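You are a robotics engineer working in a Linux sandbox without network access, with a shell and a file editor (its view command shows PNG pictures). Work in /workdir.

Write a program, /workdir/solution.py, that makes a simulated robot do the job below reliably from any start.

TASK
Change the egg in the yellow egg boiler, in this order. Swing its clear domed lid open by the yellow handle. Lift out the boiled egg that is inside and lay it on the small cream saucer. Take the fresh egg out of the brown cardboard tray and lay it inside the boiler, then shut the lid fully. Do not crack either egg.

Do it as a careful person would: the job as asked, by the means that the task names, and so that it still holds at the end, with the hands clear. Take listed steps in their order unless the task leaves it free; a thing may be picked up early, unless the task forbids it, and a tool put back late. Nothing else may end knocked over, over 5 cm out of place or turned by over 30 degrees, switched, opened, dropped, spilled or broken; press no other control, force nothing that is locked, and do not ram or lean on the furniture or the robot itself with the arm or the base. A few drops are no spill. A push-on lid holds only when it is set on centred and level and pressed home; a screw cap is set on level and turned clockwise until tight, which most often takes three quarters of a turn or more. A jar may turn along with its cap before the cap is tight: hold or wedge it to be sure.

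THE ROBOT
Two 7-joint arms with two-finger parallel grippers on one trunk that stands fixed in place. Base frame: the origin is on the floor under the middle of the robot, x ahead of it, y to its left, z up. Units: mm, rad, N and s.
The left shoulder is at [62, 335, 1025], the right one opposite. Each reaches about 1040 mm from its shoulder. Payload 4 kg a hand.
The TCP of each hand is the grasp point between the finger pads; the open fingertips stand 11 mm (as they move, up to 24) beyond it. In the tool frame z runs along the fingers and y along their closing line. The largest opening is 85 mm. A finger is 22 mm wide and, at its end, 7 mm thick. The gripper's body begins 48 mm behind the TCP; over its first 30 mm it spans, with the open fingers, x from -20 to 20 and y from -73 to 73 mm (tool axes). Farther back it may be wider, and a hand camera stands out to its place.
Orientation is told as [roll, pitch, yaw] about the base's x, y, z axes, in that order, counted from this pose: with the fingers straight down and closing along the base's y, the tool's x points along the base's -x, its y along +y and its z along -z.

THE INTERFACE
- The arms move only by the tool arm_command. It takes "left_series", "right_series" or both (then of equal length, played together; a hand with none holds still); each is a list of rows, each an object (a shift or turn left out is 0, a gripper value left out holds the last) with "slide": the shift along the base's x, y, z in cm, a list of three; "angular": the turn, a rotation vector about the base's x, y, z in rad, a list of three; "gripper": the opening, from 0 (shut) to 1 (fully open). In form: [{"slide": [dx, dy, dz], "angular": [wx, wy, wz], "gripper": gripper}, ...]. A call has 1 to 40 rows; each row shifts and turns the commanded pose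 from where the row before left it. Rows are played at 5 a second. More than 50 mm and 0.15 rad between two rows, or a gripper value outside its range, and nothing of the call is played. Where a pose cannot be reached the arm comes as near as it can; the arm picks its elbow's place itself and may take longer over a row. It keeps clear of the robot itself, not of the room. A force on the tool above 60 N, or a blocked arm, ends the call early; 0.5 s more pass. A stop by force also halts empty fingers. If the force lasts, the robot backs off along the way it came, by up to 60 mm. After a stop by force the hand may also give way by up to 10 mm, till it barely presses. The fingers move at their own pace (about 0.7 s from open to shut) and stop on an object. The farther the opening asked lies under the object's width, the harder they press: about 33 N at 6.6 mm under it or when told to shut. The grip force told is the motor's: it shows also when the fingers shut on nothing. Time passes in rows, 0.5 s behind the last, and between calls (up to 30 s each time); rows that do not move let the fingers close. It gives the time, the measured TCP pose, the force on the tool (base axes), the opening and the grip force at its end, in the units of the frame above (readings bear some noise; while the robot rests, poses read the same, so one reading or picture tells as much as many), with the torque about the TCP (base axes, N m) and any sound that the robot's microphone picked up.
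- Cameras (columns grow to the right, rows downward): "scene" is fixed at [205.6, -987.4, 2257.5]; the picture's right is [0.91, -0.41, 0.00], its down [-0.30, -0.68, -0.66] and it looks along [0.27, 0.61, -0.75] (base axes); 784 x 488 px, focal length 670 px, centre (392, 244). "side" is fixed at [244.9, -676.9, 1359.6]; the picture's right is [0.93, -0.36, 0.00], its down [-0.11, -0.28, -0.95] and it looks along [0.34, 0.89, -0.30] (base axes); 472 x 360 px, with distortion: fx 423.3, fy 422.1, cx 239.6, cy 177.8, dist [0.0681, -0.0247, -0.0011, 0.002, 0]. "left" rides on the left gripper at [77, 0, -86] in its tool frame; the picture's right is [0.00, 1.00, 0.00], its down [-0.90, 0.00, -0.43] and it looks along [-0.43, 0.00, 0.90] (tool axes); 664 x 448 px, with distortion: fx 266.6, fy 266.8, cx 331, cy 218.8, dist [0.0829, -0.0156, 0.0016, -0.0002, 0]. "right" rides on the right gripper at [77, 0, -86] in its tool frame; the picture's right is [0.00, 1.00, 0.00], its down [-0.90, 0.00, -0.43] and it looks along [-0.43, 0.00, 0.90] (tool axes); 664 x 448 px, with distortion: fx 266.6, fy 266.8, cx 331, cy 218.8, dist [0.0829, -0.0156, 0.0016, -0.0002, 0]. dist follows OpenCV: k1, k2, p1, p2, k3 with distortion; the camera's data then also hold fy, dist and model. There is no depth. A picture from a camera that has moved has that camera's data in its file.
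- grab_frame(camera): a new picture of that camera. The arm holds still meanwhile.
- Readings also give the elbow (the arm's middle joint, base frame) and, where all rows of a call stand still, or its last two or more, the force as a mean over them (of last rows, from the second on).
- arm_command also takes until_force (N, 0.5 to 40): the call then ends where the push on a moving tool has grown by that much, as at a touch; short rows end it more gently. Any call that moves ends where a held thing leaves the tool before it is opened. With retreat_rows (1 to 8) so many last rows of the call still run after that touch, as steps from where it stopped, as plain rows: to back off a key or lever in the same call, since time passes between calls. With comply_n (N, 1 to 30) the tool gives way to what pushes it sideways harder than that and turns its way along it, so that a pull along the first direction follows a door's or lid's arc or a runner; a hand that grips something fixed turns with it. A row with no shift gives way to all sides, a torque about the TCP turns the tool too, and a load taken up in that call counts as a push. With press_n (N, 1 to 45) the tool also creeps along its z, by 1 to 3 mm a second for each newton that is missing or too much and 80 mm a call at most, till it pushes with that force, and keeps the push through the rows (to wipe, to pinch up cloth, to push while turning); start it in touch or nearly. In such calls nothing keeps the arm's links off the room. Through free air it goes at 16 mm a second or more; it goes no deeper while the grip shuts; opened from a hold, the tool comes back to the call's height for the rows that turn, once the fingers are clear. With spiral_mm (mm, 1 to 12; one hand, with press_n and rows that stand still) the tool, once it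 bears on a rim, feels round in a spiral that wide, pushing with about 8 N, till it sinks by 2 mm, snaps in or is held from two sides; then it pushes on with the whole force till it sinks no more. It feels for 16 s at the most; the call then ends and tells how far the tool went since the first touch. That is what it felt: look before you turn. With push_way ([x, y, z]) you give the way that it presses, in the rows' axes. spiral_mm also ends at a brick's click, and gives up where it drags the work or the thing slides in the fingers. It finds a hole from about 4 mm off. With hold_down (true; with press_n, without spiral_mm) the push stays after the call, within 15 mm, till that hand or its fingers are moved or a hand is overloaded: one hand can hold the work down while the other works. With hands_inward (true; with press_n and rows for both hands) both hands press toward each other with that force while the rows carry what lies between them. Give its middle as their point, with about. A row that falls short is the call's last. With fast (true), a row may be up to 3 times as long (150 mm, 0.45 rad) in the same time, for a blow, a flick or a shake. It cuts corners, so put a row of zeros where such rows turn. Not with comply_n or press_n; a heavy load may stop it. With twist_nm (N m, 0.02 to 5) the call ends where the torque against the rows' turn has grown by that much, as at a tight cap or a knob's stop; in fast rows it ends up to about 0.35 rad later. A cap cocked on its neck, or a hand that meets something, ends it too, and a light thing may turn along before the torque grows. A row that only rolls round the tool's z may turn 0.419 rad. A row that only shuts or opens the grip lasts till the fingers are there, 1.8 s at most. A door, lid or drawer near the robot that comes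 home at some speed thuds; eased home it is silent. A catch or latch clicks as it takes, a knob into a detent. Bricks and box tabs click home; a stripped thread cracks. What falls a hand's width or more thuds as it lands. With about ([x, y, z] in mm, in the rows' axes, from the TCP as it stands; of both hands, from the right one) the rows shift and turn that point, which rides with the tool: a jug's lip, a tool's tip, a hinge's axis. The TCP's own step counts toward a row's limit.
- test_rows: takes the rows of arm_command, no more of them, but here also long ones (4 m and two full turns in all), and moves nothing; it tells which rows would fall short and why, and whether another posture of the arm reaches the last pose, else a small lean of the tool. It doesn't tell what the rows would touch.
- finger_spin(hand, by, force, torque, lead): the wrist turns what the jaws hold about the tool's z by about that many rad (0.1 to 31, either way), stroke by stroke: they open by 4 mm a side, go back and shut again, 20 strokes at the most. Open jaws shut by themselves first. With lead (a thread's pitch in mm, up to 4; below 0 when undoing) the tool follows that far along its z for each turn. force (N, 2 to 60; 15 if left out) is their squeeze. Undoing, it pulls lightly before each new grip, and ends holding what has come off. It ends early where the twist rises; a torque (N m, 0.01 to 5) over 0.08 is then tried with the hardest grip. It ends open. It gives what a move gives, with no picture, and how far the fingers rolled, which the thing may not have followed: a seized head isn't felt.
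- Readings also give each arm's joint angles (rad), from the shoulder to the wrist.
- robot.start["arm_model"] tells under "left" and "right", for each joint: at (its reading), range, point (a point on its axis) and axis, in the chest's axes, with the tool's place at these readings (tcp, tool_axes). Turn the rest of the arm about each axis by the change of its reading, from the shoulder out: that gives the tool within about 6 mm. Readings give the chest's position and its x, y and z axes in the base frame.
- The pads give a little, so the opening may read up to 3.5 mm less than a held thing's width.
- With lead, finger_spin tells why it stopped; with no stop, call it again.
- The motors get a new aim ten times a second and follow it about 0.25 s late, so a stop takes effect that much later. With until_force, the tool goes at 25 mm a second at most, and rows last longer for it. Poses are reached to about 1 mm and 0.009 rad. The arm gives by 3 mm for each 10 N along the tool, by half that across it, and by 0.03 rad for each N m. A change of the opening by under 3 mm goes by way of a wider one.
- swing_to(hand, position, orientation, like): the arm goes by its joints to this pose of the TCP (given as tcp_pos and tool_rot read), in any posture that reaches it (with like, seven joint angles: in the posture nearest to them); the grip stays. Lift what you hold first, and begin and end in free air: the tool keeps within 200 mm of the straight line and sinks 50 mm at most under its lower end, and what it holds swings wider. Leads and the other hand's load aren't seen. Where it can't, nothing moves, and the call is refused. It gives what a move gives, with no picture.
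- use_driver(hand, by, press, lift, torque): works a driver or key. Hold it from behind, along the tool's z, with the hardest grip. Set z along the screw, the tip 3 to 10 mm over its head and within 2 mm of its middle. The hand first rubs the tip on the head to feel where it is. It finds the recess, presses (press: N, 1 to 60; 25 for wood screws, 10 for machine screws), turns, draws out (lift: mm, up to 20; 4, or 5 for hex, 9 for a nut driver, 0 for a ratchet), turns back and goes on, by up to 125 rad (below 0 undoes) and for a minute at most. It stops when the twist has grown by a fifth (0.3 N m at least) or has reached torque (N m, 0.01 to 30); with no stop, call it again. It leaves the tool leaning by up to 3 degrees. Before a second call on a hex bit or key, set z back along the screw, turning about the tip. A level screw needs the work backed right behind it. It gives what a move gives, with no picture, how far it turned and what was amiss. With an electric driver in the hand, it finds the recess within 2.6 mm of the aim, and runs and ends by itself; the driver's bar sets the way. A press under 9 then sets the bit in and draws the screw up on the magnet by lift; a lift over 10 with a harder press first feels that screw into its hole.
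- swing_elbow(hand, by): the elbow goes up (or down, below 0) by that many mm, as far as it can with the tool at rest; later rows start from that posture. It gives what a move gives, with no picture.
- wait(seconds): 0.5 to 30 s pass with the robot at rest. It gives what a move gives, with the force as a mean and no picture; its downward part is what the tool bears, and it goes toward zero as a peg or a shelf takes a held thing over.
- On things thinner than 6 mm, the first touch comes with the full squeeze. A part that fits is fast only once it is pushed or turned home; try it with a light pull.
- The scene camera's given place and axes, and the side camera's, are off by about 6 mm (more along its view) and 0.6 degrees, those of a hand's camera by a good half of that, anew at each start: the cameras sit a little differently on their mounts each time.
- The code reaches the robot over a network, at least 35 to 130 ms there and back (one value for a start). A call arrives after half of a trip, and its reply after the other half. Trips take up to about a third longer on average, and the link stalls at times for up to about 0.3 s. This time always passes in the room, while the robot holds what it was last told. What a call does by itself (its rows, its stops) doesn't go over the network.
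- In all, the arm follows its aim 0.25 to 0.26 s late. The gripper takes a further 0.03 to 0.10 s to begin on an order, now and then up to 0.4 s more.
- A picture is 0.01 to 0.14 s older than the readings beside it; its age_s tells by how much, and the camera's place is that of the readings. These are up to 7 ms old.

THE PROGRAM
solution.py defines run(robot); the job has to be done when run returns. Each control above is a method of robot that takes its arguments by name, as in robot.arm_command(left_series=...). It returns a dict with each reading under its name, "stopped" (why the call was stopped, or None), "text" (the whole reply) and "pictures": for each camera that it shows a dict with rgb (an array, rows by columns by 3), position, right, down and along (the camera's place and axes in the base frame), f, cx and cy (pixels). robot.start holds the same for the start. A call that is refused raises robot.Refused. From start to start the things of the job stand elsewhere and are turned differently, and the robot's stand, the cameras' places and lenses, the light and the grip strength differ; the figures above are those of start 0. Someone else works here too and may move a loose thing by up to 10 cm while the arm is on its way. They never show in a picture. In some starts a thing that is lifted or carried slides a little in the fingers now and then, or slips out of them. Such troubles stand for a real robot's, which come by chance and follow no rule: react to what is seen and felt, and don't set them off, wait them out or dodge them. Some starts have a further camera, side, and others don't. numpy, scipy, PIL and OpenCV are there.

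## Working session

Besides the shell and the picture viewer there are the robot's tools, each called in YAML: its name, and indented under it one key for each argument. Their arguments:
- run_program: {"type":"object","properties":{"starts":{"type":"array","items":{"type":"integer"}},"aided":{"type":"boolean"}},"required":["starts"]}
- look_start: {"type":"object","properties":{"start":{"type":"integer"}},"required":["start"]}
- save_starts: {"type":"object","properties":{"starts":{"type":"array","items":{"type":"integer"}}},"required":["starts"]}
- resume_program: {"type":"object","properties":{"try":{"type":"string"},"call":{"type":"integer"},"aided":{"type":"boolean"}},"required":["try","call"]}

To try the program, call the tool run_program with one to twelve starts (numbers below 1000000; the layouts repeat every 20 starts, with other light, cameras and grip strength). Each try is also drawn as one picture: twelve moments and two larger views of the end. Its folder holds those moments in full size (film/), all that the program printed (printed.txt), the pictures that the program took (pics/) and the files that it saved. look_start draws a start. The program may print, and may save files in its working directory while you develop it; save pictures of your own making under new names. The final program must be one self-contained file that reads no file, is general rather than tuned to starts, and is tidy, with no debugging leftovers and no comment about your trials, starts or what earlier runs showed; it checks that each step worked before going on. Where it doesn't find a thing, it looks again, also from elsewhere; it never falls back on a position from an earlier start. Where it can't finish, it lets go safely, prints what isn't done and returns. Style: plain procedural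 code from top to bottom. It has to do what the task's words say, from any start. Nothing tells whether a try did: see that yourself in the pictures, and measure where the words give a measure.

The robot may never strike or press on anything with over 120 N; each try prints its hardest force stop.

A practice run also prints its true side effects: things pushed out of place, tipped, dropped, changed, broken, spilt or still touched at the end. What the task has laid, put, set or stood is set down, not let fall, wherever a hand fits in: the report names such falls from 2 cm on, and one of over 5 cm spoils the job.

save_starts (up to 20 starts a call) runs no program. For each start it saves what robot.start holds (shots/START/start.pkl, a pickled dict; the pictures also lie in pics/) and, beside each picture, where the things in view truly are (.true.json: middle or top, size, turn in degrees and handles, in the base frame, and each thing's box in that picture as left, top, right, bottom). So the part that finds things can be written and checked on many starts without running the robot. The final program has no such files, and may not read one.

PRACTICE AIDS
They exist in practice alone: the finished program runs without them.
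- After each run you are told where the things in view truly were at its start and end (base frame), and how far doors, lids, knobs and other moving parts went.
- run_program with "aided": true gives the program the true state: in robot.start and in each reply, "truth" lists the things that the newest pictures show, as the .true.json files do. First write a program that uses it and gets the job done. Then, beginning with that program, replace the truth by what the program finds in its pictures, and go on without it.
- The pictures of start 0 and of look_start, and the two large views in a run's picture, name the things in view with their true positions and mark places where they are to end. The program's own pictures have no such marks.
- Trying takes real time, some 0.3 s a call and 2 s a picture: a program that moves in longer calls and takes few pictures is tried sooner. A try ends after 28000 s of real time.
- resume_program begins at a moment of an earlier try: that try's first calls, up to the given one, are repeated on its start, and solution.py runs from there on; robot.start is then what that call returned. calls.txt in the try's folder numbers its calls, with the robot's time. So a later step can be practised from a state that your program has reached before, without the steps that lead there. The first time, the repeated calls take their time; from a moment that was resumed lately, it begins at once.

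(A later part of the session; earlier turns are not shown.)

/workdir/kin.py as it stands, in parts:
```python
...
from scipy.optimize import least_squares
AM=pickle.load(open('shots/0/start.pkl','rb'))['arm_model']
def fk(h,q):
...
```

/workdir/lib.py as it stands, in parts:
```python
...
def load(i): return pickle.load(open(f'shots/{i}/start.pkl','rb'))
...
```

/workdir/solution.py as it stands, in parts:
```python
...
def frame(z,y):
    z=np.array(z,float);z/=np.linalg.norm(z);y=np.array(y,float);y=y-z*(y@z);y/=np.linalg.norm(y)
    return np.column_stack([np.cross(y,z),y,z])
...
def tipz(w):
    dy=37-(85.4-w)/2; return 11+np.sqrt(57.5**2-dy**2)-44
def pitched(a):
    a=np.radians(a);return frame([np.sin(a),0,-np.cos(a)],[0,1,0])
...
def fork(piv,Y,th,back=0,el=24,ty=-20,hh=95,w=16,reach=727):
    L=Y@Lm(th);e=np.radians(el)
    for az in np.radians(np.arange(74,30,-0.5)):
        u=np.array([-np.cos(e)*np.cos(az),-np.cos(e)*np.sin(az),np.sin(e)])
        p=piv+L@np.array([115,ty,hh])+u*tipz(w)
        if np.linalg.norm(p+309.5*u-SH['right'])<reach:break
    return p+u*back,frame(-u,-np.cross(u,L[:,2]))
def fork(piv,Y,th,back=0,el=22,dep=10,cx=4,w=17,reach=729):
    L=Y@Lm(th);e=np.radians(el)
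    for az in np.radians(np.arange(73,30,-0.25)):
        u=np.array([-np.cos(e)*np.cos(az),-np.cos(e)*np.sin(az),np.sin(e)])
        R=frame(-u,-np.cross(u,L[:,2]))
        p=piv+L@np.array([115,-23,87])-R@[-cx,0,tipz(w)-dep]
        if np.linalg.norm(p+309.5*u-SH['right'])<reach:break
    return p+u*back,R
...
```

View /workdir/runs/010_start5/film.png

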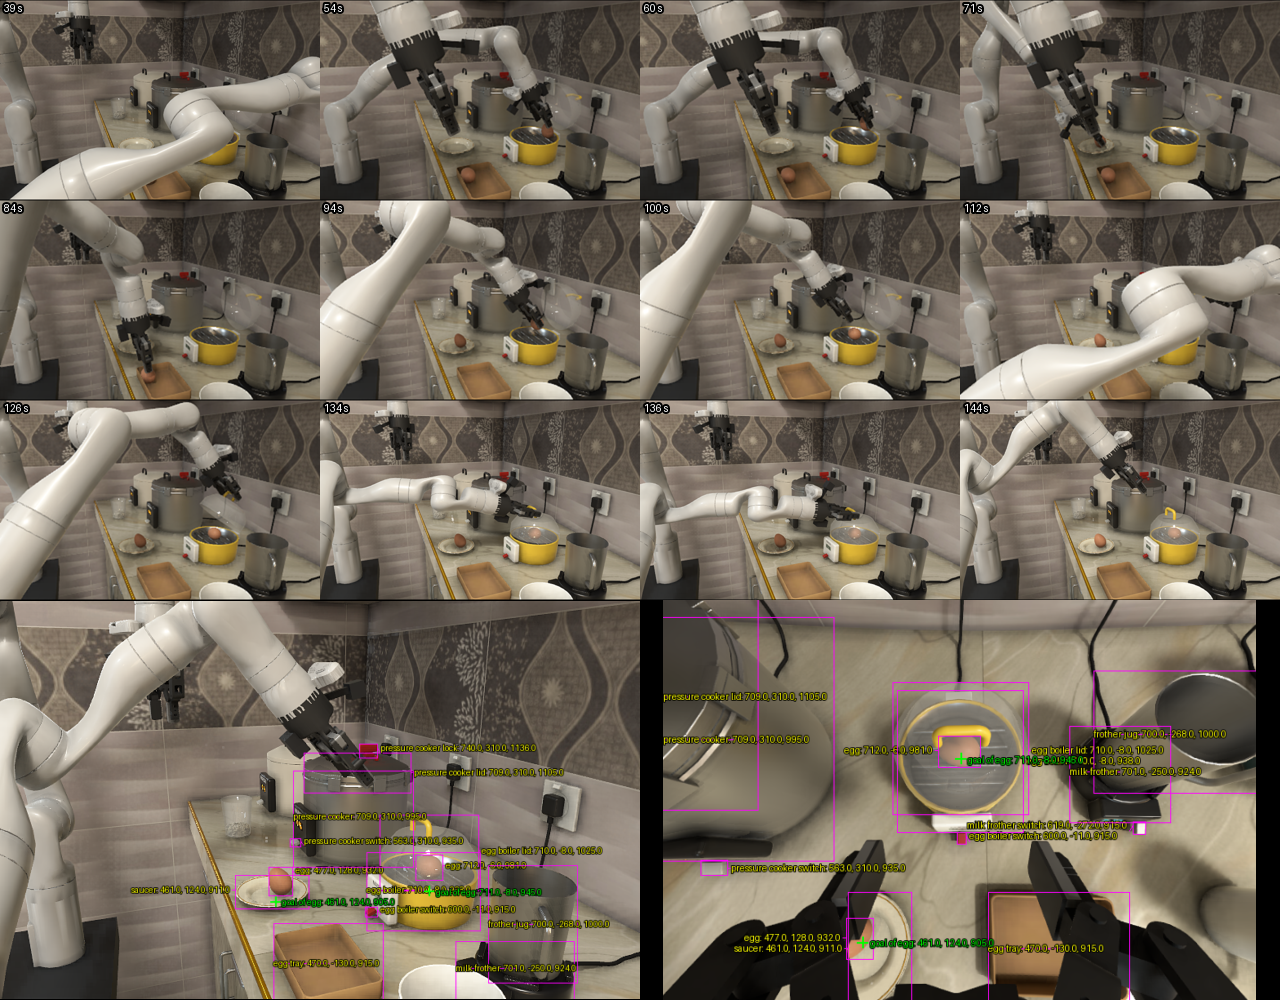

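```bash
cd /workdir; mkdir -p src; cat > src/a_base.py <<'EOF'
"""Change the egg in the egg boiler.

The right hand swings the lid open by its handle, the left hand lays the boiled egg on
the saucer, the right hand lays the fresh egg on the boiler's rack and shuts the lid.
Everything is found with the hand cameras. Lengths are in mm, in the base frame.
"""
import cv2
import numpy as np
from scipy.optimize import least_squares
from scipy.spatial.transform import Rotation

# The robot.
SHOULDER = {"left": np.array([62.0, 335.0, 1025.0]), "right": np.array([62.0, -335.0, 1025.0])}
WRIST_TO_TCP = 309.5
WRIST_REACH = 729.0
FULL_OPENING = 85.0
CAMERA_IN_TOOL = np.array([77.0, 0.0, -86.0])
UP = np.array([0.0, 0.0, 1.0])

# The things. Heights count from the floor.
COUNTER_Z = 900.0
POT_RADIUS = 82.0
POT_RIM_Z = COUNTER_Z + 75
HINGE = np.array([94.0, 0.0, COUNTER_Z + 80])
EGG_ON_RACK_Z = COUNTER_Z + 82
EGG_RADIUS = 21.5
EGG_HALF_LENGTH = 28.5
TRAY_HALF = np.array([80.0, 55.0])
TRAY_RIM_Z = COUNTER_Z + 30
EGG_IN_TRAY_Z = COUNTER_Z + 24
SAUCER_RADIUS = 68.0
SAUCER_RIM_Z = COUNTER_Z + 22
SAUCER_FLOOR_Z = COUNTER_Z + 5

readings = {}


class Unfinished(Exception):
    """The job cannot go on."""


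# ---------------------------------------------------------------- geometry

def unit(v):
    return np.asarray(v, float) / np.linalg.norm(v)


def turn(axis, degrees):
    return Rotation.from_euler(axis, degrees, degrees=True).as_matrix()


def heading(degrees):
    return turn("z", degrees)[:, 0]


def azimuth(v):
    return np.degrees(np.arctan2(v[1], v[0]))


def tool_axes(along, closing):
    """The tool's axes for fingers that point one way and close along another."""
    z = unit(along)
    y = unit(closing - z * (closing @ z))
    return np.column_stack([np.cross(y, z), y, z])


def leaning(pitch, yaw=0.0, roll=0.0):
    """Fingers leaning from straight down toward the heading yaw; at roll 0 the camera is on top."""
    return turn("z", yaw) @ turn("y", -pitch) @ np.diag([1.0, -1.0, -1.0]) @ turn("z", roll)


def tip_beyond_tcp(opening):
    """How far the fingertips stand beyond the TCP; they travel on an arc."""
    return np.sqrt(57.5 ** 2 - (opening / 2 - 5.7) ** 2) - 33


def backed(pose, distance):
    return pose[0] - distance * pose[1][:, 2], pose[1]


def shifted(pose, by):
    return pose[0] + by, pose[1]


# ---------------------------------------------------------------- moving

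def tool_pose(hand):
    axes = Rotation.from_euler("xyz", readings[hand + "_tool_rot"]).as_matrix()
    return np.array(readings[hand + "_tcp_pos"], float), axes @ np.diag([-1.0, 1.0, -1.0])


def move(robot, hand, poses, step=40.0, opening=None, touch=None):
    """Go through the poses in straight lines. Tells whether the last one was reached."""
    place, axes = tool_pose(hand)
    rows = []
    for next_place, next_axes in poses:
        slide = next_place - place
        twist = Rotation.from_matrix(next_axes @ axes.T).as_rotvec()
        count = int(max(np.linalg.norm(slide) / step, np.linalg.norm(twist) / 0.14)) + 1
        row = {"slide": (slide / count / 10).tolist(), "angular": (twist / count).tolist()}
        if opening is not None:
            row["gripper"] = float(opening / FULL_OPENING)
        rows += [row] * count
        place, axes = next_place, next_axes
    options = {} if touch is None else {"until_force": touch}
    for first in range(0, len(rows), 40):
        readings.update(robot.arm_command(**{hand + "_series": rows[first:first + 40]}, **options))
        if readings["stopped"]:
            return False
    return np.linalg.norm(tool_pose(hand)[0] - place) < 8


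def travel(robot, hand, poses, step=40.0, opening=None):
    """A move through free air, which has to arrive."""
    if not move(robot, hand, poses, step, opening):
        raise Unfinished(f"the {hand} arm fell short of a pose ({readings['stopped']})")


def set_opening(robot, hand, opening):
    rows = [{"gripper": float(opening / FULL_OPENING)}] * 3
    readings.update(robot.arm_command(**{hand + "_series": rows}))


def park(robot, hand):
    side = 1 if hand == "left" else -1
    travel(robot, hand, [(np.array([320.0, side * 340.0, 1230.0]), leaning(10))], opening=FULL_OPENING)


def turn_camera_up(robot, hand):
    """Roll the hand from camera-below to camera-on-top, the way that the last joint has room for."""
    place, axes = tool_pose(hand)
    way = -np.sign(readings[hand + "_joint angles"][6])
    travel(robot, hand, [(place, axes @ turn("z", way * 70)), (place, axes @ turn("z", way * 140))])
EOF
cat > src/c_steps.py <<'EOF'


# ---------------------------------------------------------------- the lid

def handle_from_front(boiler, angle, pitch):
    """The pose that holds the handle's two legs between the pads."""
    axes = leaning(pitch, boiler["yaw"])
    return lid_points(boiler, angle, [115, 0, 81]) - axes[:, 2] * (tip_beyond_tcp(61) - 14), axes


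def handle_from_side(boiler, angle):
    """The pose that has the handle's right corner between the fingers, as far round as the arm reaches."""
    corner = lid_points(boiler, angle, [115, -23, 87])
    normal = lid_points(boiler, angle, [115, -23, 88]) - corner
    for yaw in np.arange(73, 30, -0.25):
        along = leaning(68, boiler["yaw"] + yaw)[:, 2]
        axes = tool_axes(along, np.cross(along, normal))
        place = corner - axes @ [-4, 0, tip_beyond_tcp(17) - 10]
        if np.linalg.norm(place - WRIST_TO_TCP * along - SHOULDER["right"]) < WRIST_REACH:
            break
    return place, axes


def over_boiler(boiler):
    return boiler_points(boiler, [-146, 0, 1160]), leaning(40, boiler["yaw"])


def view_boiler(robot, boiler):
    travel(robot, "right", [over_boiler(boiler)], opening=FULL_OPENING)
    return find_boiler(look(robot, "right", "boiler"), boiler)


def swing_from_front(robot, boiler, to):
    start = boiler["angle"]
    pose = handle_from_front(boiler, start, 62)
    travel(robot, "right", [backed(pose, 70)], opening=FULL_OPENING)
    boiler = find_boiler(look(robot, "right", "front"), boiler)
    pose = handle_from_front(boiler, start, 62)
    move(robot, "right", [backed(pose, 45), pose], step=15, touch=6)
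    set_opening(robot, "right", 52)
    arc = [handle_from_front(boiler, a, 62 - (a - start)) for a in np.linspace(start, to, 11)[1:]]
    move(robot, "right", arc, step=8)
    set_opening(robot, "right", 75)
    travel(robot, "right", [backed(tool_pose("right"), 60)], step=15)


def swing_from_side(robot, boiler, to):
    start = boiler["angle"]
    beside = boiler_points(boiler, [-50, -110, 1210]), leaning(50, boiler["yaw"] + 20)
    before = backed(handle_from_side(boiler, start), 60)
    travel(robot, "right", [beside, shifted(before, [-30, 0, 50]), before], opening=28)
    boiler = find_boiler(look(robot, "right", "side"), boiler)
    pose = handle_from_side(boiler, start)
    move(robot, "right", [backed(pose, 35), pose], step=12, touch=6)
    set_opening(robot, "right", 17)
    arc = [handle_from_side(boiler, a) for a in np.linspace(start, to, int(abs(to - start) / 2.5) + 2)[1:]]
    move(robot, "right", arc, step=8)
    look(robot, "right", "sideend")
    set_opening(robot, "right", 21)
    after = backed(tool_pose("right"), 60)
    travel(robot, "right", [after], step=15)
    travel(robot, "right", [shifted(after, [-30, 0, 50]), beside])


def open_lid(robot):
    travel(robot, "right", [(np.array([460.0, -30.0, 1200.0]), leaning(40))])
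    boiler = find_boiler(look(robot, "right", "survey"), None)
    for _ in range(5):
        boiler = view_boiler(robot, boiler)
        if boiler["angle"] > 80:
            return boiler
        if boiler["angle"] < 40:
            swing_from_front(robot, boiler, min(boiler["angle"] + 25, 47))
        else:
            swing_from_side(robot, boiler, 90)
    raise Unfinished("the lid did not open")


def shut_lid(robot, boiler):
    for _ in range(3):
        boiler = view_boiler(robot, boiler)
        if boiler["angle"] < 5:
            break
        swing_from_side(robot, boiler, -3)
    axes = leaning(35, boiler["yaw"])
    top = lid_points(boiler, 0, [115, 0, 96]) - axes @ [-7, 0, tip_beyond_tcp(0)], axes
    travel(robot, "right", [shifted(top, [0, 0, 30])], opening=0)
    move(robot, "right", [shifted(top, [0, 0, -10])], step=3, touch=5)
    print("press", tool_pose("right")[0] - top[0])
    travel(robot, "right", [shifted(top, [0, 0, 40])], step=15)
    return view_boiler(robot, boiler)


# ---------------------------------------------------------------- the eggs

def around_egg(centre, axes, depth=9.0):
    """The pose whose fingertips, once on the egg, reach so far past its middle."""
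    return centre - axes[:, 2] * (tip_beyond_tcp(2 * EGG_RADIUS) - depth), axes


def grip_egg(robot, hand):
    for opening in (48, 44.5, 41, 37.5):
        set_opening(robot, hand, opening)
        if readings[hand + "_gripper_force"] > 6:
            return True
    return False


def lay_down(robot, hand, pose):
    move(robot, hand, [shifted(pose, [0, 0, 14])], step=12)
    move(robot, hand, [shifted(pose, [0, 0, -8])], step=2, touch=2)
    set_opening(robot, hand, 49)
    set_opening(robot, hand, 58)
    travel(robot, hand, [shifted(tool_pose(hand), [0, 0, 45])], step=12)


def move_boiled_egg(robot, boiler):
    travel(robot, "left", [(np.array([400.0, 190.0, 1130.0]), leaning(25))])
    saucer = find_saucer(look(robot, "left", "saucer_survey"), None)
    travel(robot, "left", [(boiler_points(boiler, [-110, 0, 1110]), leaning(45, boiler["yaw"]))])
    egg = find_egg(look(robot, "left", "potegg_far"), [*boiler["centre"], EGG_ON_RACK_Z])
    axes = leaning(57, boiler["yaw"])
    travel(robot, "left", [backed(around_egg(egg["centre"], axes), 60)], opening=62)
    egg = find_egg(look(robot, "left", "potegg_near"), egg["centre"])
    pose = around_egg(egg["centre"], axes)
    move(robot, "left", [backed(pose, 40), pose], step=10, touch=3)
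    grip_egg(robot, "left")
    move(robot, "left", [shifted(pose, [-10, 0, 35])], step=8)
    look(robot, "left", "held")
    out = boiler_points(boiler, [-110, 0, 1035])
    yaw = azimuth(np.append(saucer, 0) - SHOULDER["left"]) + 35
    axes = leaning(34, yaw, 180)
    above = np.append(saucer, 1010)
    middle = np.append((out[:2] + saucer) / 2 - [20, 0], 1030)
    move(robot, "left", [(out, leaning(35, 0, 30)), (middle, leaning(25, yaw / 2, 120)), (above - 20 * heading(yaw), axes)], step=30)
    saucer = find_saucer(look(robot, "left", "saucer_high"), saucer)
    pose = around_egg(np.append(saucer, SAUCER_FLOOR_Z + 23), axes)
    move(robot, "left", [shifted(pose, [0, 0, 35])], step=15)
    saucer = find_saucer(look(robot, "left", "saucer_low"), saucer)
    lay_down(robot, "left", around_egg(np.append(saucer, SAUCER_FLOOR_Z + 23), axes))
    travel(robot, "left", [(np.append(saucer, 1050) - 20 * heading(yaw), leaning(15, yaw, 180))], opening=FULL_OPENING)
    look(robot, "left", "saucer_done")
    travel(robot, "left", [(np.array([330.0, 250.0, 1200.0]), leaning(10, 0, 90))])
    park(robot, "left")


def move_fresh_egg(robot, boiler):
    travel(robot, "right", [(np.array([400.0, -130.0, 1130.0]), leaning(25))])
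    picture = look(robot, "right", "tray_survey")
    tray = find_tray(picture, None)
    egg = find_egg(picture, [*tray["centre"], EGG_IN_TRAY_Z])
    for _ in range(3):
        across = np.cross(egg["axis"], UP)
        across = unit(across if across[0] < 0 else -across)
        travel(robot, "right", [shifted(around_egg(egg["centre"], tool_axes(-UP, across)), [0, 0, 65])], opening=60)
        picture = look(robot, "right", "tray_near")
        tray = find_tray(picture, tray)
        egg = find_egg(picture, egg["centre"])
        offset = (egg["centre"][:2] - tray["centre"]) @ turn("z", tray["yaw"])[:2, :2]
        if abs(offset[1]) < 14:
            break
        wall = across * np.sign(across[:2] @ (egg["centre"][:2] - tray["centre"]))
        axes = tool_axes(-UP + np.tan(np.radians(22)) * wall, across)
        pose = around_egg(egg["centre"] - 2 * wall, axes, 0)
        move(robot, "right", [backed(pose, 35)], step=15)
        move(robot, "right", [pose], step=5, touch=3)
        grip_egg(robot, "right")
        look(robot, "right", "pinch")
        inward = np.append((tray["centre"] - egg["centre"][:2]) * 0.9, 0)
        move(robot, "right", [shifted(pose, [0, 0, 3]), shifted(pose, inward + [0, 0, 3]), shifted(pose, inward)], step=8)
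        set_opening(robot, "right", 56)
        move(robot, "right", [backed(tool_pose("right"), 35)], step=15)
        egg["centre"] = egg["centre"] + inward
    pose = around_egg(egg["centre"], tool_axes(-UP, across), 11)
    move(robot, "right", [backed(pose, 35)], step=15)
    move(robot, "right", [pose], step=5, touch=3)
    grip_egg(robot, "right")
    move(robot, "right", [shifted(pose, [0, 0, 30])], step=8)
    axes = leaning(17, boiler["yaw"], 90)
    above = around_egg(boiler_points(boiler, [-20, 0, EGG_ON_RACK_Z + 45]), axes, 11)
    move(robot, "right", [(np.append(pose[0][:2] * 0.75 + above[0][:2] * 0.25, 1030), pose[1]), above], step=30)
    boiler = find_boiler(look(robot, "right", "pot_held"), boiler)
    lay_down(robot, "right", around_egg(boiler_points(boiler, [0, 0, EGG_ON_RACK_Z]), axes, 11))
    travel(robot, "right", [(boiler_points(boiler, [-90, 0, 1110]), axes)])
    return boiler


def run(robot):
    readings.update(robot.start)
    turn_camera_up(robot, "left")
    park(robot, "left")
    turn_camera_up(robot, "right")
    boiler = open_lid(robot)
    park(robot, "right")
    move_boiled_egg(robot, boiler)
    boiler = move_fresh_egg(robot, boiler)
    shut_lid(robot, boiler)
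    park(robot, "right")
EOF
cat > src/b_truth.py <<'EOF'


import pickle
np.set_printoptions(precision=1, suppress=True, linewidth=200)
LOG = []
def boiler_points(boiler, points):
    return np.asarray(points, float) @ turn("z", boiler["yaw"]).T + np.append(boiler["centre"], 0)
def lid_points(boiler, angle, points):
    return boiler_points(boiler, (np.asarray(points, float) * [-1, 1, 1]) @ turn("y", angle).T + HINGE)
def tr(p, name, key="centre"):
    return [x for x in p["truth"] if x["name"] == name and key in x]
def look(robot, hand, tag=""):
    r = robot.grab_frame(camera=hand)
    p = dict(r["pictures"][hand]); p["truth"] = r.get("truth", []); p["tag"] = tag; p["hand"] = hand
    p["tool"] = tool_pose(hand); p["opening"] = readings[hand + "_width"]
    q = dict(p); q["png"] = cv2.imencode(".png", q.pop("rgb"))[1]; LOG.append(q); pickle.dump(LOG, open("log.pkl", "wb"))
    print("  LOOK", tag, [(x["now"], x["pivot"][:2], x["axis"][0]) for x in tr(p, "egg boiler lid")], [(x["centre"], x["yaw"], x["tilt"]) for x in tr(p, "egg")],
          [x["centre"][:2] for x in tr(p, "saucer")], [(x["centre"][:2], x["yaw"]) for x in tr(p, "egg tray")])
    return p
def find_boiler(p, prior):
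    lid = tr(p, "egg boiler lid")
    if not lid: return prior
    lid = lid[0]; yaw = np.degrees(np.arctan2(-lid["axis"][0], lid["axis"][1]))
    return {"centre": (np.array(lid["pivot"]) - 94 * heading(yaw))[:2], "yaw": yaw, "angle": lid["now"]}
def find_saucer(p, prior):
    s = tr(p, "saucer")
    return np.array(s[0]["centre"][:2]) if s else prior
def find_tray(p, prior):
    s = tr(p, "egg tray")
    return {"centre": np.array(s[0]["centre"][:2]), "yaw": s[0]["yaw"]} if s else prior
def find_egg(p, near):
    e = min(tr(p, "egg"), key=lambda e: np.linalg.norm(np.array(e["centre"]) - near))
    t = np.radians(e["tilt"])
    return {"centre": np.array(e["centre"]), "axis": heading(e["yaw"] + 90) * np.sin(t) + UP * np.cos(t)}
_move, _set = move, set_opening
def move(robot, hand, poses, step=40.0, opening=None, touch=None):
    ok = _move(robot, hand, poses, step, opening, touch); r = readings
    print(hand[0], "t%.0f" % r["clock"], tool_pose(hand)[0], "err", tool_pose(hand)[0] - poses[-1][0], "F", r[hand + "_force"], "w", r[hand + "_width"], r[hand + "_gripper_force"],
          "q", " ".join("%.1f" % x for x in r[hand + "_joint angles"]), "elb", np.round(r[hand + "_elbow"]), (r["stopped"] or "")[:110], [l for l in r["text"].split("\n") if "sound" in l.lower() or "hear" in l.lower()] or "")
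    return ok
def set_opening(robot, hand, opening):
    _set(robot, hand, opening); r = readings
    print(hand[0], "open %.1f" % opening, "F", r[hand + "_force"], "w", r[hand + "_width"], r[hand + "_gripper_force"], (r["stopped"] or "")[:110], [l for l in r["text"].split("\n") if "sound" in l.lower() or "hear" in l.lower()] or "")
EOF
cat src/a_base.py src/b_truth.py src/c_steps.py > solution.py
python3 - <<'EOF'
import solution as s, head as h, numpy as np
print(np.abs(s.leaning(40)-h.pitched(40)@h.FL).max(), s.tip_beyond_tcp(43),h.tipz(43))
b={'centre':np.array([710.,-10]),'yaw':0,'angle':0}
for th in (0,47,88):
    a=s.handle_from_side(b,th);c=h.fork(np.array([804,-10,980.]),np.eye(3),th);print(a[0],c[0],np.abs(a[1]-c[1]).max())
print(s.handle_from_front(b,23,62)[0],h.across(np.array([804,-10,980.]),np.eye(3),23,-85)[0])
print(s.leaning(0,0,90), s.tool_axes(-s.UP,np.array([-1.,0,0])))
EOF
```

```text
0.0 22.286616825412644 22.286616825412636
[ 685.5  -44.4 1076.1] [ 685.5  -44.4 1076.1] 2.220446049250313e-16
[ 788.3  -45.6 1131.5] [ 788.3  -45.6 1131.5] 7.249756350802272e-14
[ 885.   -46.5 1104.1] [ 885.   -46.5 1104.1] 5.858508123068873e-14
[ 725.5  -10.  1101.8] [ 725.5  -10.  1101.8]
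[[ 0. -1.  0.]
 [-1. -0.  0.]
 [ 0.  0. -1.]] [[ 0. -1. -0.]
 [-1.  0. -0.]
 [ 0.  0. -1.]]
```

run_program:
  starts: [4,11]
  aided: true

```text
start 4: the program crashed; ended at 10 s after 4 calls; force stops 0; side effects: none; picture: runs/011_start4/film.png
truly, at the start (base frame, mm): egg boiler lid middle [683.0, -10.0, 1058.0], turned to 22.7 degrees (shut 0.0, open 100.0); egg middle [715.0, -9.0, 984.0], turned 85.0 degrees; saucer top [408.0, 222.0, 905.0], turned -155.0 degrees; egg middle [389.0, -93.0, 924.0], turned -20.0 degrees; egg boiler top [660.0, -10.0, 945.0], turned -90.0 degrees; egg tray middle [420.0, -130.0, 915.0], turned 90.0 degrees; saucer middle [408.0, 222.0, 911.0], turned -155.0 degrees; pressure cooker switch middle [513.0, 310.0, 935.0], turned to -0.0 degrees (shut 0.0, open 40.0); pressure cooker lid middle [659.0, 310.0, 1105.0], turned to -0.0 degrees (shut 0.0, open 98.0); milk jug middle [429.0, -380.0, 968.0], turned -180.0 degrees; egg boiler switch middle [549.0, -10.0, 915.0], turned to -0.0 degrees (shut 0.0, open 40.0); pressure cooker lock middle [690.0, 310.0, 1136.0], turned to 0.0 degrees (shut 0.0, open 90.0); frother jug middle [650.0, -268.0, 1000.0], turned -120.0 degrees; milk frother switch middle [569.0, -272.0, 915.0], turned to -0.0 degrees (shut 0.0, open 40.0); pressure cooker middle [659.0, 310.0, 995.0], turned -90.0 degrees; egg boiler middle [659.0, -10.0, 938.0], turned -90.0 degrees
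truly, at the end (base frame, mm): egg boiler lid middle [683.0, -10.0, 1058.0], turned to 22.7 degrees (shut 0.0, open 100.0); egg middle [715.0, -9.0, 984.0], turned 85.0 degrees; saucer top [408.0, 222.0, 905.0], turned -155.0 degrees; egg middle [389.0, -93.0, 924.0], turned -20.0 degrees; egg boiler top [660.0, -10.0, 945.0], turned -90.0 degrees; egg tray middle [420.0, -130.0, 915.0], turned 90.0 degrees; rice cup middle [420.0, 510.0, 948.0], turned 90.0 degrees; saucer middle [408.0, 222.0, 911.0], turned -155.0 degrees; pressure cooker switch middle [513.0, 310.0, 935.0], turned to -0.0 degrees (shut 0.0, open 40.0); pressure cooker lid middle [659.0, 310.0, 1105.0], turned to -0.0 degrees (shut 0.0, open 98.0); pressure cooker lock middle [690.0, 310.0, 1136.0], turned to 0.0 degrees (shut 0.0, open 90.0); milk jug middle [429.0, -380.0, 968.0], turned -180.0 degrees; egg boiler switch middle [549.0, -10.0, 915.0], turned to -0.0 degrees (shut 0.0, open 40.0); frother jug middle [650.0, -268.0, 1000.0], turned -120.0 degrees; milk frother switch middle [569.0, -272.0, 915.0], turned to -0.0 degrees (shut 0.0, open 40.0); pressure cooker middle [659.0, 310.0, 995.0], turned -90.0 degrees
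truly, parts that move: egg boiler lid turns from 0 (shut) to 100 (open) degrees: 22.7 at the start, 22.7 to 22.7 on the way, 22.7 at the end; pressure cooker switch turns from 0 (shut) to 40 (open) degrees: -0 at the start, -0 to -0 on the way, -0 at the end; pressure cooker lid turns from 0 (shut) to 98 (open) degrees: -0 at the start, -0 to -0 on the way, -0 at the end; egg boiler switch turns from 0 (shut) to 40 (open) degrees: -0 at the start, -0 to -0 on the way, -0 at the end; pressure cooker lock turns from 0 (shut) to 90 (open) degrees: 0 at the start, 0 to 0 on the way, 0 at the end; milk frother switch turns from 0 (shut) to 40 (open) degrees: -0 at the start, -0 to -0 on the way, -0 at the end
l t4 [ 334.7  171.7 1235.6] err [-0.2  0.   0.2] F [0.4, -0.5, 0.0] w 85.2 0.1 q 0.5 0.0 0.0 1.2 -0.0 1.9 0.2 elb [  80.  323. 1443.]  
l t6 [ 319.8  340.3 1229.8] err [-0.2  0.3 -0.2] F [-0.5, 0.7, 0.2] w 85.2 0.0 q 0.3 -0.2 0.3 1.5 0.1 1.7 -0.1 elb [ -33.  366. 1436.]  
r t9 [ 355.9 -122.8 1234.4] err [ 0.  -0.5 -1. ] F [0.2, 0.0, 0.1] w 85.3 0.1 q -0.2 0.5 -1.7 1.1 0.6 2.0 3.1 elb [ 252. -381. 1396.]  
r t10 [ 355.9 -121.1 1233.1] err [-104.1  -91.1   33.1] F [-0.7, -0.1, -0.1] w 85.3 0.0 q -0.2 0.5 -1.7 1.1 0.6 2.0 3.1 elb [ 253. -383. 1394.]  
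Traceback (most recent call last):
  File "solution.py", line 369, in run
    boiler = open_lid(robot)
  File "solution.py", line 242, in open_lid
    travel(robot, "right", [(np.array([460.0, -30.0, 1200.0]), leaning(40))])
    ~~~~~~^^^^^^^^^^^^^^^^^^^^^^^^^^^^^^^^^^^^^^^^^^^^^^^^^^^^^^^^^^^^^^^^^^^
  File "solution.py", line 116, in travel
    raise Unfinished(f"the {hand} arm fell short of a pose ({readings['stopped']})")
<run_path>.Unfinished: the right arm fell short of a pose (None)

start 11: the program crashed; ended at 10 s after 4 calls; force stops 0; side effects: none; picture: runs/011_start11/film.png
truly, at the start (base frame, mm): egg boiler lid middle [633.0, -10.0, 1058.0], turned to 22.7 degrees (shut 0.0, open 100.0); egg middle [665.0, -8.0, 984.0], turned 85.0 degrees; saucer top [356.0, 132.0, 905.0], turned 121.0 degrees; egg middle [339.0, -92.0, 924.0], turned -20.0 degrees; egg boiler top [610.0, -10.0, 945.0], turned -90.0 degrees; saucer middle [356.0, 132.0, 911.0], turned 121.0 degrees; egg tray middle [370.0, -130.0, 915.0], turned 90.0 degrees; pressure cooker lid middle [609.0, 310.0, 1105.0], turned to -0.0 degrees (shut 0.0, open 98.0); pressure cooker lock middle [640.0, 310.0, 1136.0], turned to 0.0 degrees (shut 0.0, open 90.0); pressure cooker switch middle [463.0, 310.0, 935.0], turned to -0.0 degrees (shut 0.0, open 40.0); egg boiler switch middle [499.0, -10.0, 915.0], turned to -0.0 degrees (shut 0.0, open 40.0); frother jug middle [600.0, -268.0, 1000.0], turned -120.0 degrees; milk jug middle [379.0, -380.0, 968.0], turned -180.0 degrees; milk frother switch middle [519.0, -272.0, 915.0], turned to -0.0 degrees (shut 0.0, open 40.0); pressure cooker middle [609.0, 310.0, 995.0], turned -90.0 degrees; egg boiler middle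 [609.0, -10.0, 938.0], turned -90.0 degrees
truly, at the end (base frame, mm): egg boiler lid middle [633.0, -10.0, 1058.0], turned to 22.7 degrees (shut 0.0, open 100.0); egg middle [665.0, -8.0, 984.0], turned 85.0 degrees; saucer top [356.0, 132.0, 905.0], turned 121.0 degrees; egg middle [339.0, -92.0, 924.0], turned -20.0 degrees; egg boiler top [610.0, -10.0, 945.0], turned -90.0 degrees; pressure cooker lid middle [609.0, 310.0, 1105.0], turned to -0.0 degrees (shut 0.0, open 98.0); egg tray middle [370.0, -130.0, 915.0], turned 90.0 degrees; pressure cooker switch middle [463.0, 310.0, 935.0], turned to -0.0 degrees (shut 0.0, open 40.0); pressure cooker lock middle [640.0, 310.0, 1136.0], turned to 0.0 degrees (shut 0.0, open 90.0); rice cup middle [370.0, 510.0, 948.0], turned 90.0 degrees; egg boiler switch middle [499.0, -10.0, 915.0], turned to -0.0 degrees (shut 0.0, open 40.0); frother jug middle [600.0, -268.0, 1000.0], turned -120.0 degrees; milk jug middle [379.0, -380.0, 968.0], turned -180.0 degrees; saucer middle [356.0, 132.0, 911.0], turned 121.0 degrees; pressure cooker middle [609.0, 310.0, 995.0], turned -90.0 degrees; milk frother switch middle [519.0, -272.0, 915.0], turned to -0.0 degrees (shut 0.0, open 40.0)
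truly, parts that move: egg boiler lid turns from 0 (shut) to 100 (open) degrees: 22.7 at the start, 22.7 to 22.7 on the way, 22.7 at the end; pressure cooker lid turns from 0 (shut) to 98 (open) degrees: -0 at the start, -0 to -0 on the way, -0 at the end; pressure cooker lock turns from 0 (shut) to 90 (open) degrees: 0 at the start, 0 to 0 on the way, 0 at the end; pressure cooker switch turns from 0 (shut) to 40 (open) degrees: -0 at the start, -0 to -0 on the way, -0 at the end; egg boiler switch turns from 0 (shut) to 40 (open) degrees: -0 at the start, -0 to -0 on the way, -0 at the end; milk frother switch turns from 0 (shut) to 40 (open) degrees: -0 at the start, -0 to -0 on the way, -0 at the end
l t4 [ 346.7  145.4 1235. ] err [-0.1 -0.4 -0.3] F [-0.7, -0.3, 0.0] w 85.3 0.1 q 0.6 0.1 0.1 1.1 -0.0 1.9 0.1 elb [  97.  309. 1441.]  
l t6 [ 320.3  340.5 1229.9] err [ 0.3  0.5 -0.1] F [0.4, -0.2, 0.0] w 85.3 0.0 q 0.4 -0.2 0.3 1.5 0.1 1.7 -0.1 elb [ -30.  380. 1433.]  
r t9 [ 354.7 -124.2 1234.3] err [-0.4  0.2 -1.1] F [0.4, 0.6, -0.1] w 85.2 0.0 q -0.2 0.5 -1.7 1.1 0.6 2.1 3.1 elb [ 254. -383. 1394.]  
r t10 [ 354.8 -122.9 1233.1] err [-105.2  -92.9   33.1] F [0.0, -0.2, -0.5] w 85.2 0.0 q -0.2 0.5 -1.7 1.1 0.6 2.0 3.1 elb [ 254. -383. 1394.]  
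Traceback (most recent call last):
  File "solution.py", line 369, in run
    boiler = open_lid(robot)
  File "solution.py", line 242, in open_lid
    travel(robot, "right", [(np.array([460.0, -30.0, 1200.0]), leaning(40))])
    ~~~~~~^^^^^^^^^^^^^^^^^^^^^^^^^^^^^^^^^^^^^^^^^^^^^^^^^^^^^^^^^^^^^^^^^^^
  File "solution.py", line 116, in travel
    raise Unfinished(f"the {hand} arm fell short of a pose ({readings['stopped']})")
<run_path>.Unfinished: the right arm fell short of a pose (None)
```

```bash
cd /workdir; python3 - <<'EOF'
import pickle,numpy as np
a=pickle.load(open('shots/0/start.pkl','rb'))['arm_model']
for h in a: 
    if h in('left','right'): print(h,a[h]['axis'][6],a[h]['tool_axes'],a[h]['range'])
import re
s=open('src/a_base.py').read()
s=s.replace('''    way = -np.sign(readings[hand + "_joint angles"][6])
''','''    model = robot.start["arm_model"][hand]
    way = -np.sign(readings[hand + "_joint angles"][6] * np.dot(model["axis"][6], model["tool_axes"][2]))
''')
open('src/a_base.py','w').write(s)
s=open('src/c_steps.py').read()
s=s.replace('across if across[0] < 0 else','across if across[0] > 0 else').replace('leaning(17, boiler["yaw"], 90)','leaning(17, boiler["yaw"], -90)')
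open('src/c_steps.py','w').write(s)
EOF
cat src/a_base.py src/b_truth.py src/c_steps.py > solution.py
```

```text
left [0.0, -0.0001, -1.0] [[-1.0, 0.0001, 0.0], [0.0001, 1.0, -0.0001], [0.0, -0.0001, -1.0]] [[-3.05433, 3.05433], [-2.19911, 2.19911], [-3.05433, 3.05433], [0.03491, 2.53073], [-3.05433, 3.05433], [-2.04204, 2.04204], [-3.05433, 3.05433]]
right [-0.0004, -0.0002, 1.0] [[-1.0, 0.0001, -0.0004], [0.0001, 1.0, 0.0002], [0.0004, 0.0002, -1.0]] [[-3.05433, 3.05433], [-2.19911, 2.19911], [-3.05433, 3.05433], [0.03491, 2.53073], [-3.05433, 3.05433], [-2.04204, 2.04204], [-3.05433, 3.05433]]
```

run_program:
  starts: [4]
  aided: true

```text
start 4: the program ran to its end; ended at 166 s after 104 calls; force stops 0; side effects: none; picture: runs/012_start4/film.png
truly, at the start (base frame, mm): egg boiler lid middle [683.0, -10.0, 1058.0], turned to 22.7 degrees (shut 0.0, open 100.0); egg middle [715.0, -9.0, 984.0], turned 85.0 degrees; saucer top [408.0, 222.0, 905.0], turned -155.0 degrees; egg middle [389.0, -93.0, 924.0], turned -20.0 degrees; egg boiler top [660.0, -10.0, 945.0], turned -90.0 degrees; egg tray middle [420.0, -130.0, 915.0], turned 90.0 degrees; saucer middle [408.0, 222.0, 911.0], turned -155.0 degrees; pressure cooker switch middle [513.0, 310.0, 935.0], turned to -0.0 degrees (shut 0.0, open 40.0); pressure cooker lid middle [659.0, 310.0, 1105.0], turned to -0.0 degrees (shut 0.0, open 98.0); milk jug middle [429.0, -380.0, 968.0], turned -180.0 degrees; egg boiler switch middle [549.0, -10.0, 915.0], turned to -0.0 degrees (shut 0.0, open 40.0); pressure cooker lock middle [690.0, 310.0, 1136.0], turned to 0.0 degrees (shut 0.0, open 90.0); frother jug middle [650.0, -268.0, 1000.0], turned -120.0 degrees; milk frother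 switch middle [569.0, -272.0, 915.0], turned to -0.0 degrees (shut 0.0, open 40.0); pressure cooker middle [659.0, 310.0, 995.0], turned -90.0 degrees; egg boiler middle [659.0, -10.0, 938.0], turned -90.0 degrees
truly, at the end (base frame, mm): egg boiler lid middle [659.0, -11.0, 1025.0], turned to -0.0 degrees (shut 0.0, open 100.0); egg middle [392.0, 221.0, 924.0], turned -87.0 degrees; saucer top [408.0, 222.0, 905.0], turned -155.0 degrees; egg middle [660.0, -7.0, 981.0], turned -11.0 degrees; egg boiler top [660.0, -11.0, 945.0], turned -91.0 degrees; milk jug middle [429.0, -380.0, 968.0], turned -180.0 degrees; rice cup middle [420.0, 510.0, 948.0], turned 90.0 degrees; saucer middle [408.0, 222.0, 911.0], turned -155.0 degrees; pressure cooker switch middle [513.0, 310.0, 935.0], turned to -0.0 degrees (shut 0.0, open 40.0); pressure cooker lid middle [659.0, 310.0, 1105.0], turned to -0.0 degrees (shut 0.0, open 98.0); pressure cooker lock middle [690.0, 310.0, 1136.0], turned to 0.0 degrees (shut 0.0, open 90.0); egg tray middle [420.0, -130.0, 915.0], turned 90.0 degrees; milk frother switch middle [569.0, -272.0, 915.0], turned to -0.0 degrees (shut 0.0, open 40.0); frother jug middle [650.0, -268.0, 1000.0], turned -120.0 degrees; pressure cooker middle [659.0, 310.0, 995.0], turned -90.0 degrees
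truly, parts that move: egg boiler lid turns from 0 (shut) to 100 (open) degrees: 22.7 at the start, -0 to 90.5 on the way, -0 at the end; pressure cooker switch turns from 0 (shut) to 40 (open) degrees: -0 at the start, -0 to -0 on the way, -0 at the end; pressure cooker lid turns from 0 (shut) to 98 (open) degrees: -0 at the start, -0 to -0 on the way, -0 at the end; egg boiler switch turns from 0 (shut) to 40 (open) degrees: -0 at the start, -0 to -0 on the way, -0 at the end; pressure cooker lock turns from 0 (shut) to 90 (open) degrees: 0 at the start, 0 to 0 on the way, 0 at the end; milk frother switch turns from 0 (shut) to 40 (open) degrees: -0 at the start, -0 to -0 on the way, -0 at the end; egg boiler socket switch turns from 0 (shut) to 40 (open) degrees: 40 at the start, 40 to 40 on the way, 40 at the end; milk frother socket switch turns from 0 (shut) to 40 (open) degrees: 40 at the start, 40 to 40 on the way, 40 at the end
[392.0, 221.0, 924.0], -87.0, 109), ([660.0, -6.0, 981.0], -9.0, 107)] [[408.0, 222.0]] [([420.0, -130.0], 90.0)]
r t136 [ 824.5 -100.2 1119.8] err [-1.2 -0.2 -2.7] F [0.0, 0.3, -1.5] w 28.4 0.1 q -0.1 1.1 -0.2 0.5 -1.0 1.3 -0.0 elb [ 428. -375. 1225.]  
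  LOOK side [(90.5, [754.0, -10.0], 0.0)] [([392.0, 221.0, 924.0], -87.0, 109), ([660.0, -6.0, 981.0], -9.0, 107)] [[408.0, 222.0]] []
r t139 [ 842.7  -47.  1100.8] err [ 0.8 -0.2  0.8] F [0.1, 0.6, 0.7] w 28.4 0.2 q -0.0 1.2 -0.2 0.4 -1.0 1.3 -0.1 elb [ 448. -343. 1195.]  
r open 17.0 F [0.1, 0.4, -0.7] w 17.5 0.1  
r t149 [ 632.3  -44.1 1072. ] err [1.4 0.2 2. ] F [3.2, 0.3, 1.9] w 17.5 1.5 q -0.3 0.7 -0.6 1.6 -1.1 0.8 2.1 elb [ 301. -420. 1356.]  ['heard: thud']
  LOOK sideend [(-0.0, [754.0, -10.0], 0.01)] [([392.0, 221.0, 924.0], -87.0, 109), ([660.0, -6.0, 981.0], -9.0, 107)] [[408.0, 222.0]] [([420.0, -130.0], 90.0)]
r open 21.0 F [1.1, -0.7, 0.2] w 21.0 1.1  
r t151 [ 613.6  -96.6 1093.3] err [-0.5 -0.1 -0.9] F [0.0, 0.2, -0.1] w 21.0 0.1 q -0.5 0.6 -0.6 1.6 -1.1 0.9 2.0 elb [ 270. -438. 1374.]  
r t155 [ 609.8 -119.3 1209.6] err [-0.2  0.7 -0.4] F [0.6, -0.3, -0.2] w 21.0 0.0 q 0.3 0.1 -0.0 1.6 0.0 0.6 -0.0 elb [ 100. -321. 1445.]  
r t156 [ 514.4  -10.8 1160.3] err [ 0.4 -0.8  0.3] F [0.0, 0.6, -0.1] w 84.6 0.1 q 1.2 0.2 0.4 1.5 0.5 1.0 -1.0 elb [ 104. -239. 1434.]  
  LOOK boiler [(-0.0, [754.0, -13.0], 0.03)] [([392.0, 221.0, 924.0], -87.0, 109), ([660.0, -7.0, 981.0], -11.0, 107)] [[408.0, 222.0]] [([420.0, -130.0], 90.0)]
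r t158 [ 630.7   -9.3 1130.4] err [-0.2  0.   0.5] F [0.7, -1.0, -0.6] w 0.0 35.3 q 0.9 0.5 0.3 1.1 0.2 1.1 -0.7 elb [ 196. -180. 1394.]  
r t161 [ 630.7   -8.6 1099.4] err [-0.2  0.7  9.5] F [-1.5, -1.0, 0.3] w 0.0 34.5 q 0.9 0.5 0.3 1.2 0.3 1.0 -0.8 elb [ 193. -180. 1393.] stopped in row 14 (right hand): the force on the tool changed by as much as was asked; the commanded pose now  
press [-0.2  0.7 -0.5]
r t162 [ 631.1   -9.8 1139.6] err [ 0.2 -0.5 -0.3] F [-0.9, 0.0, 0.1] w 0.0 34.0 q 0.9 0.5 0.3 1.1 0.2 1.1 -0.7 elb [ 193. -183. 1393.]  
r t164 [ 513.9   -6.3 1160.3] err [-0.2 -0.5  0.3] F [0.6, 0.0, -0.8] w 85.2 0.1 q 1.2 0.2 0.4 1.5 0.5 1.0 -1.1 elb [ 104. -235. 1431.]  
  LOOK boiler [(-0.0, [754.0, -13.0], 0.03)] [([392.0, 221.0, 924.0], -87.0, 109), ([660.0, -7.0, 981.0], -11.0, 107)] [[408.0, 222.0]] [([420.0, -130.0], 90.0)]
r t166 [ 320.9 -340.1 1230.8] err [ 0.9 -0.1  0.8] F [0.3, -0.6, -0.3] w 85.2 0.1 q 1.0 -0.3 0.6 1.5 0.3 1.8 -0.3 elb [  -5. -449. 1424.]
```

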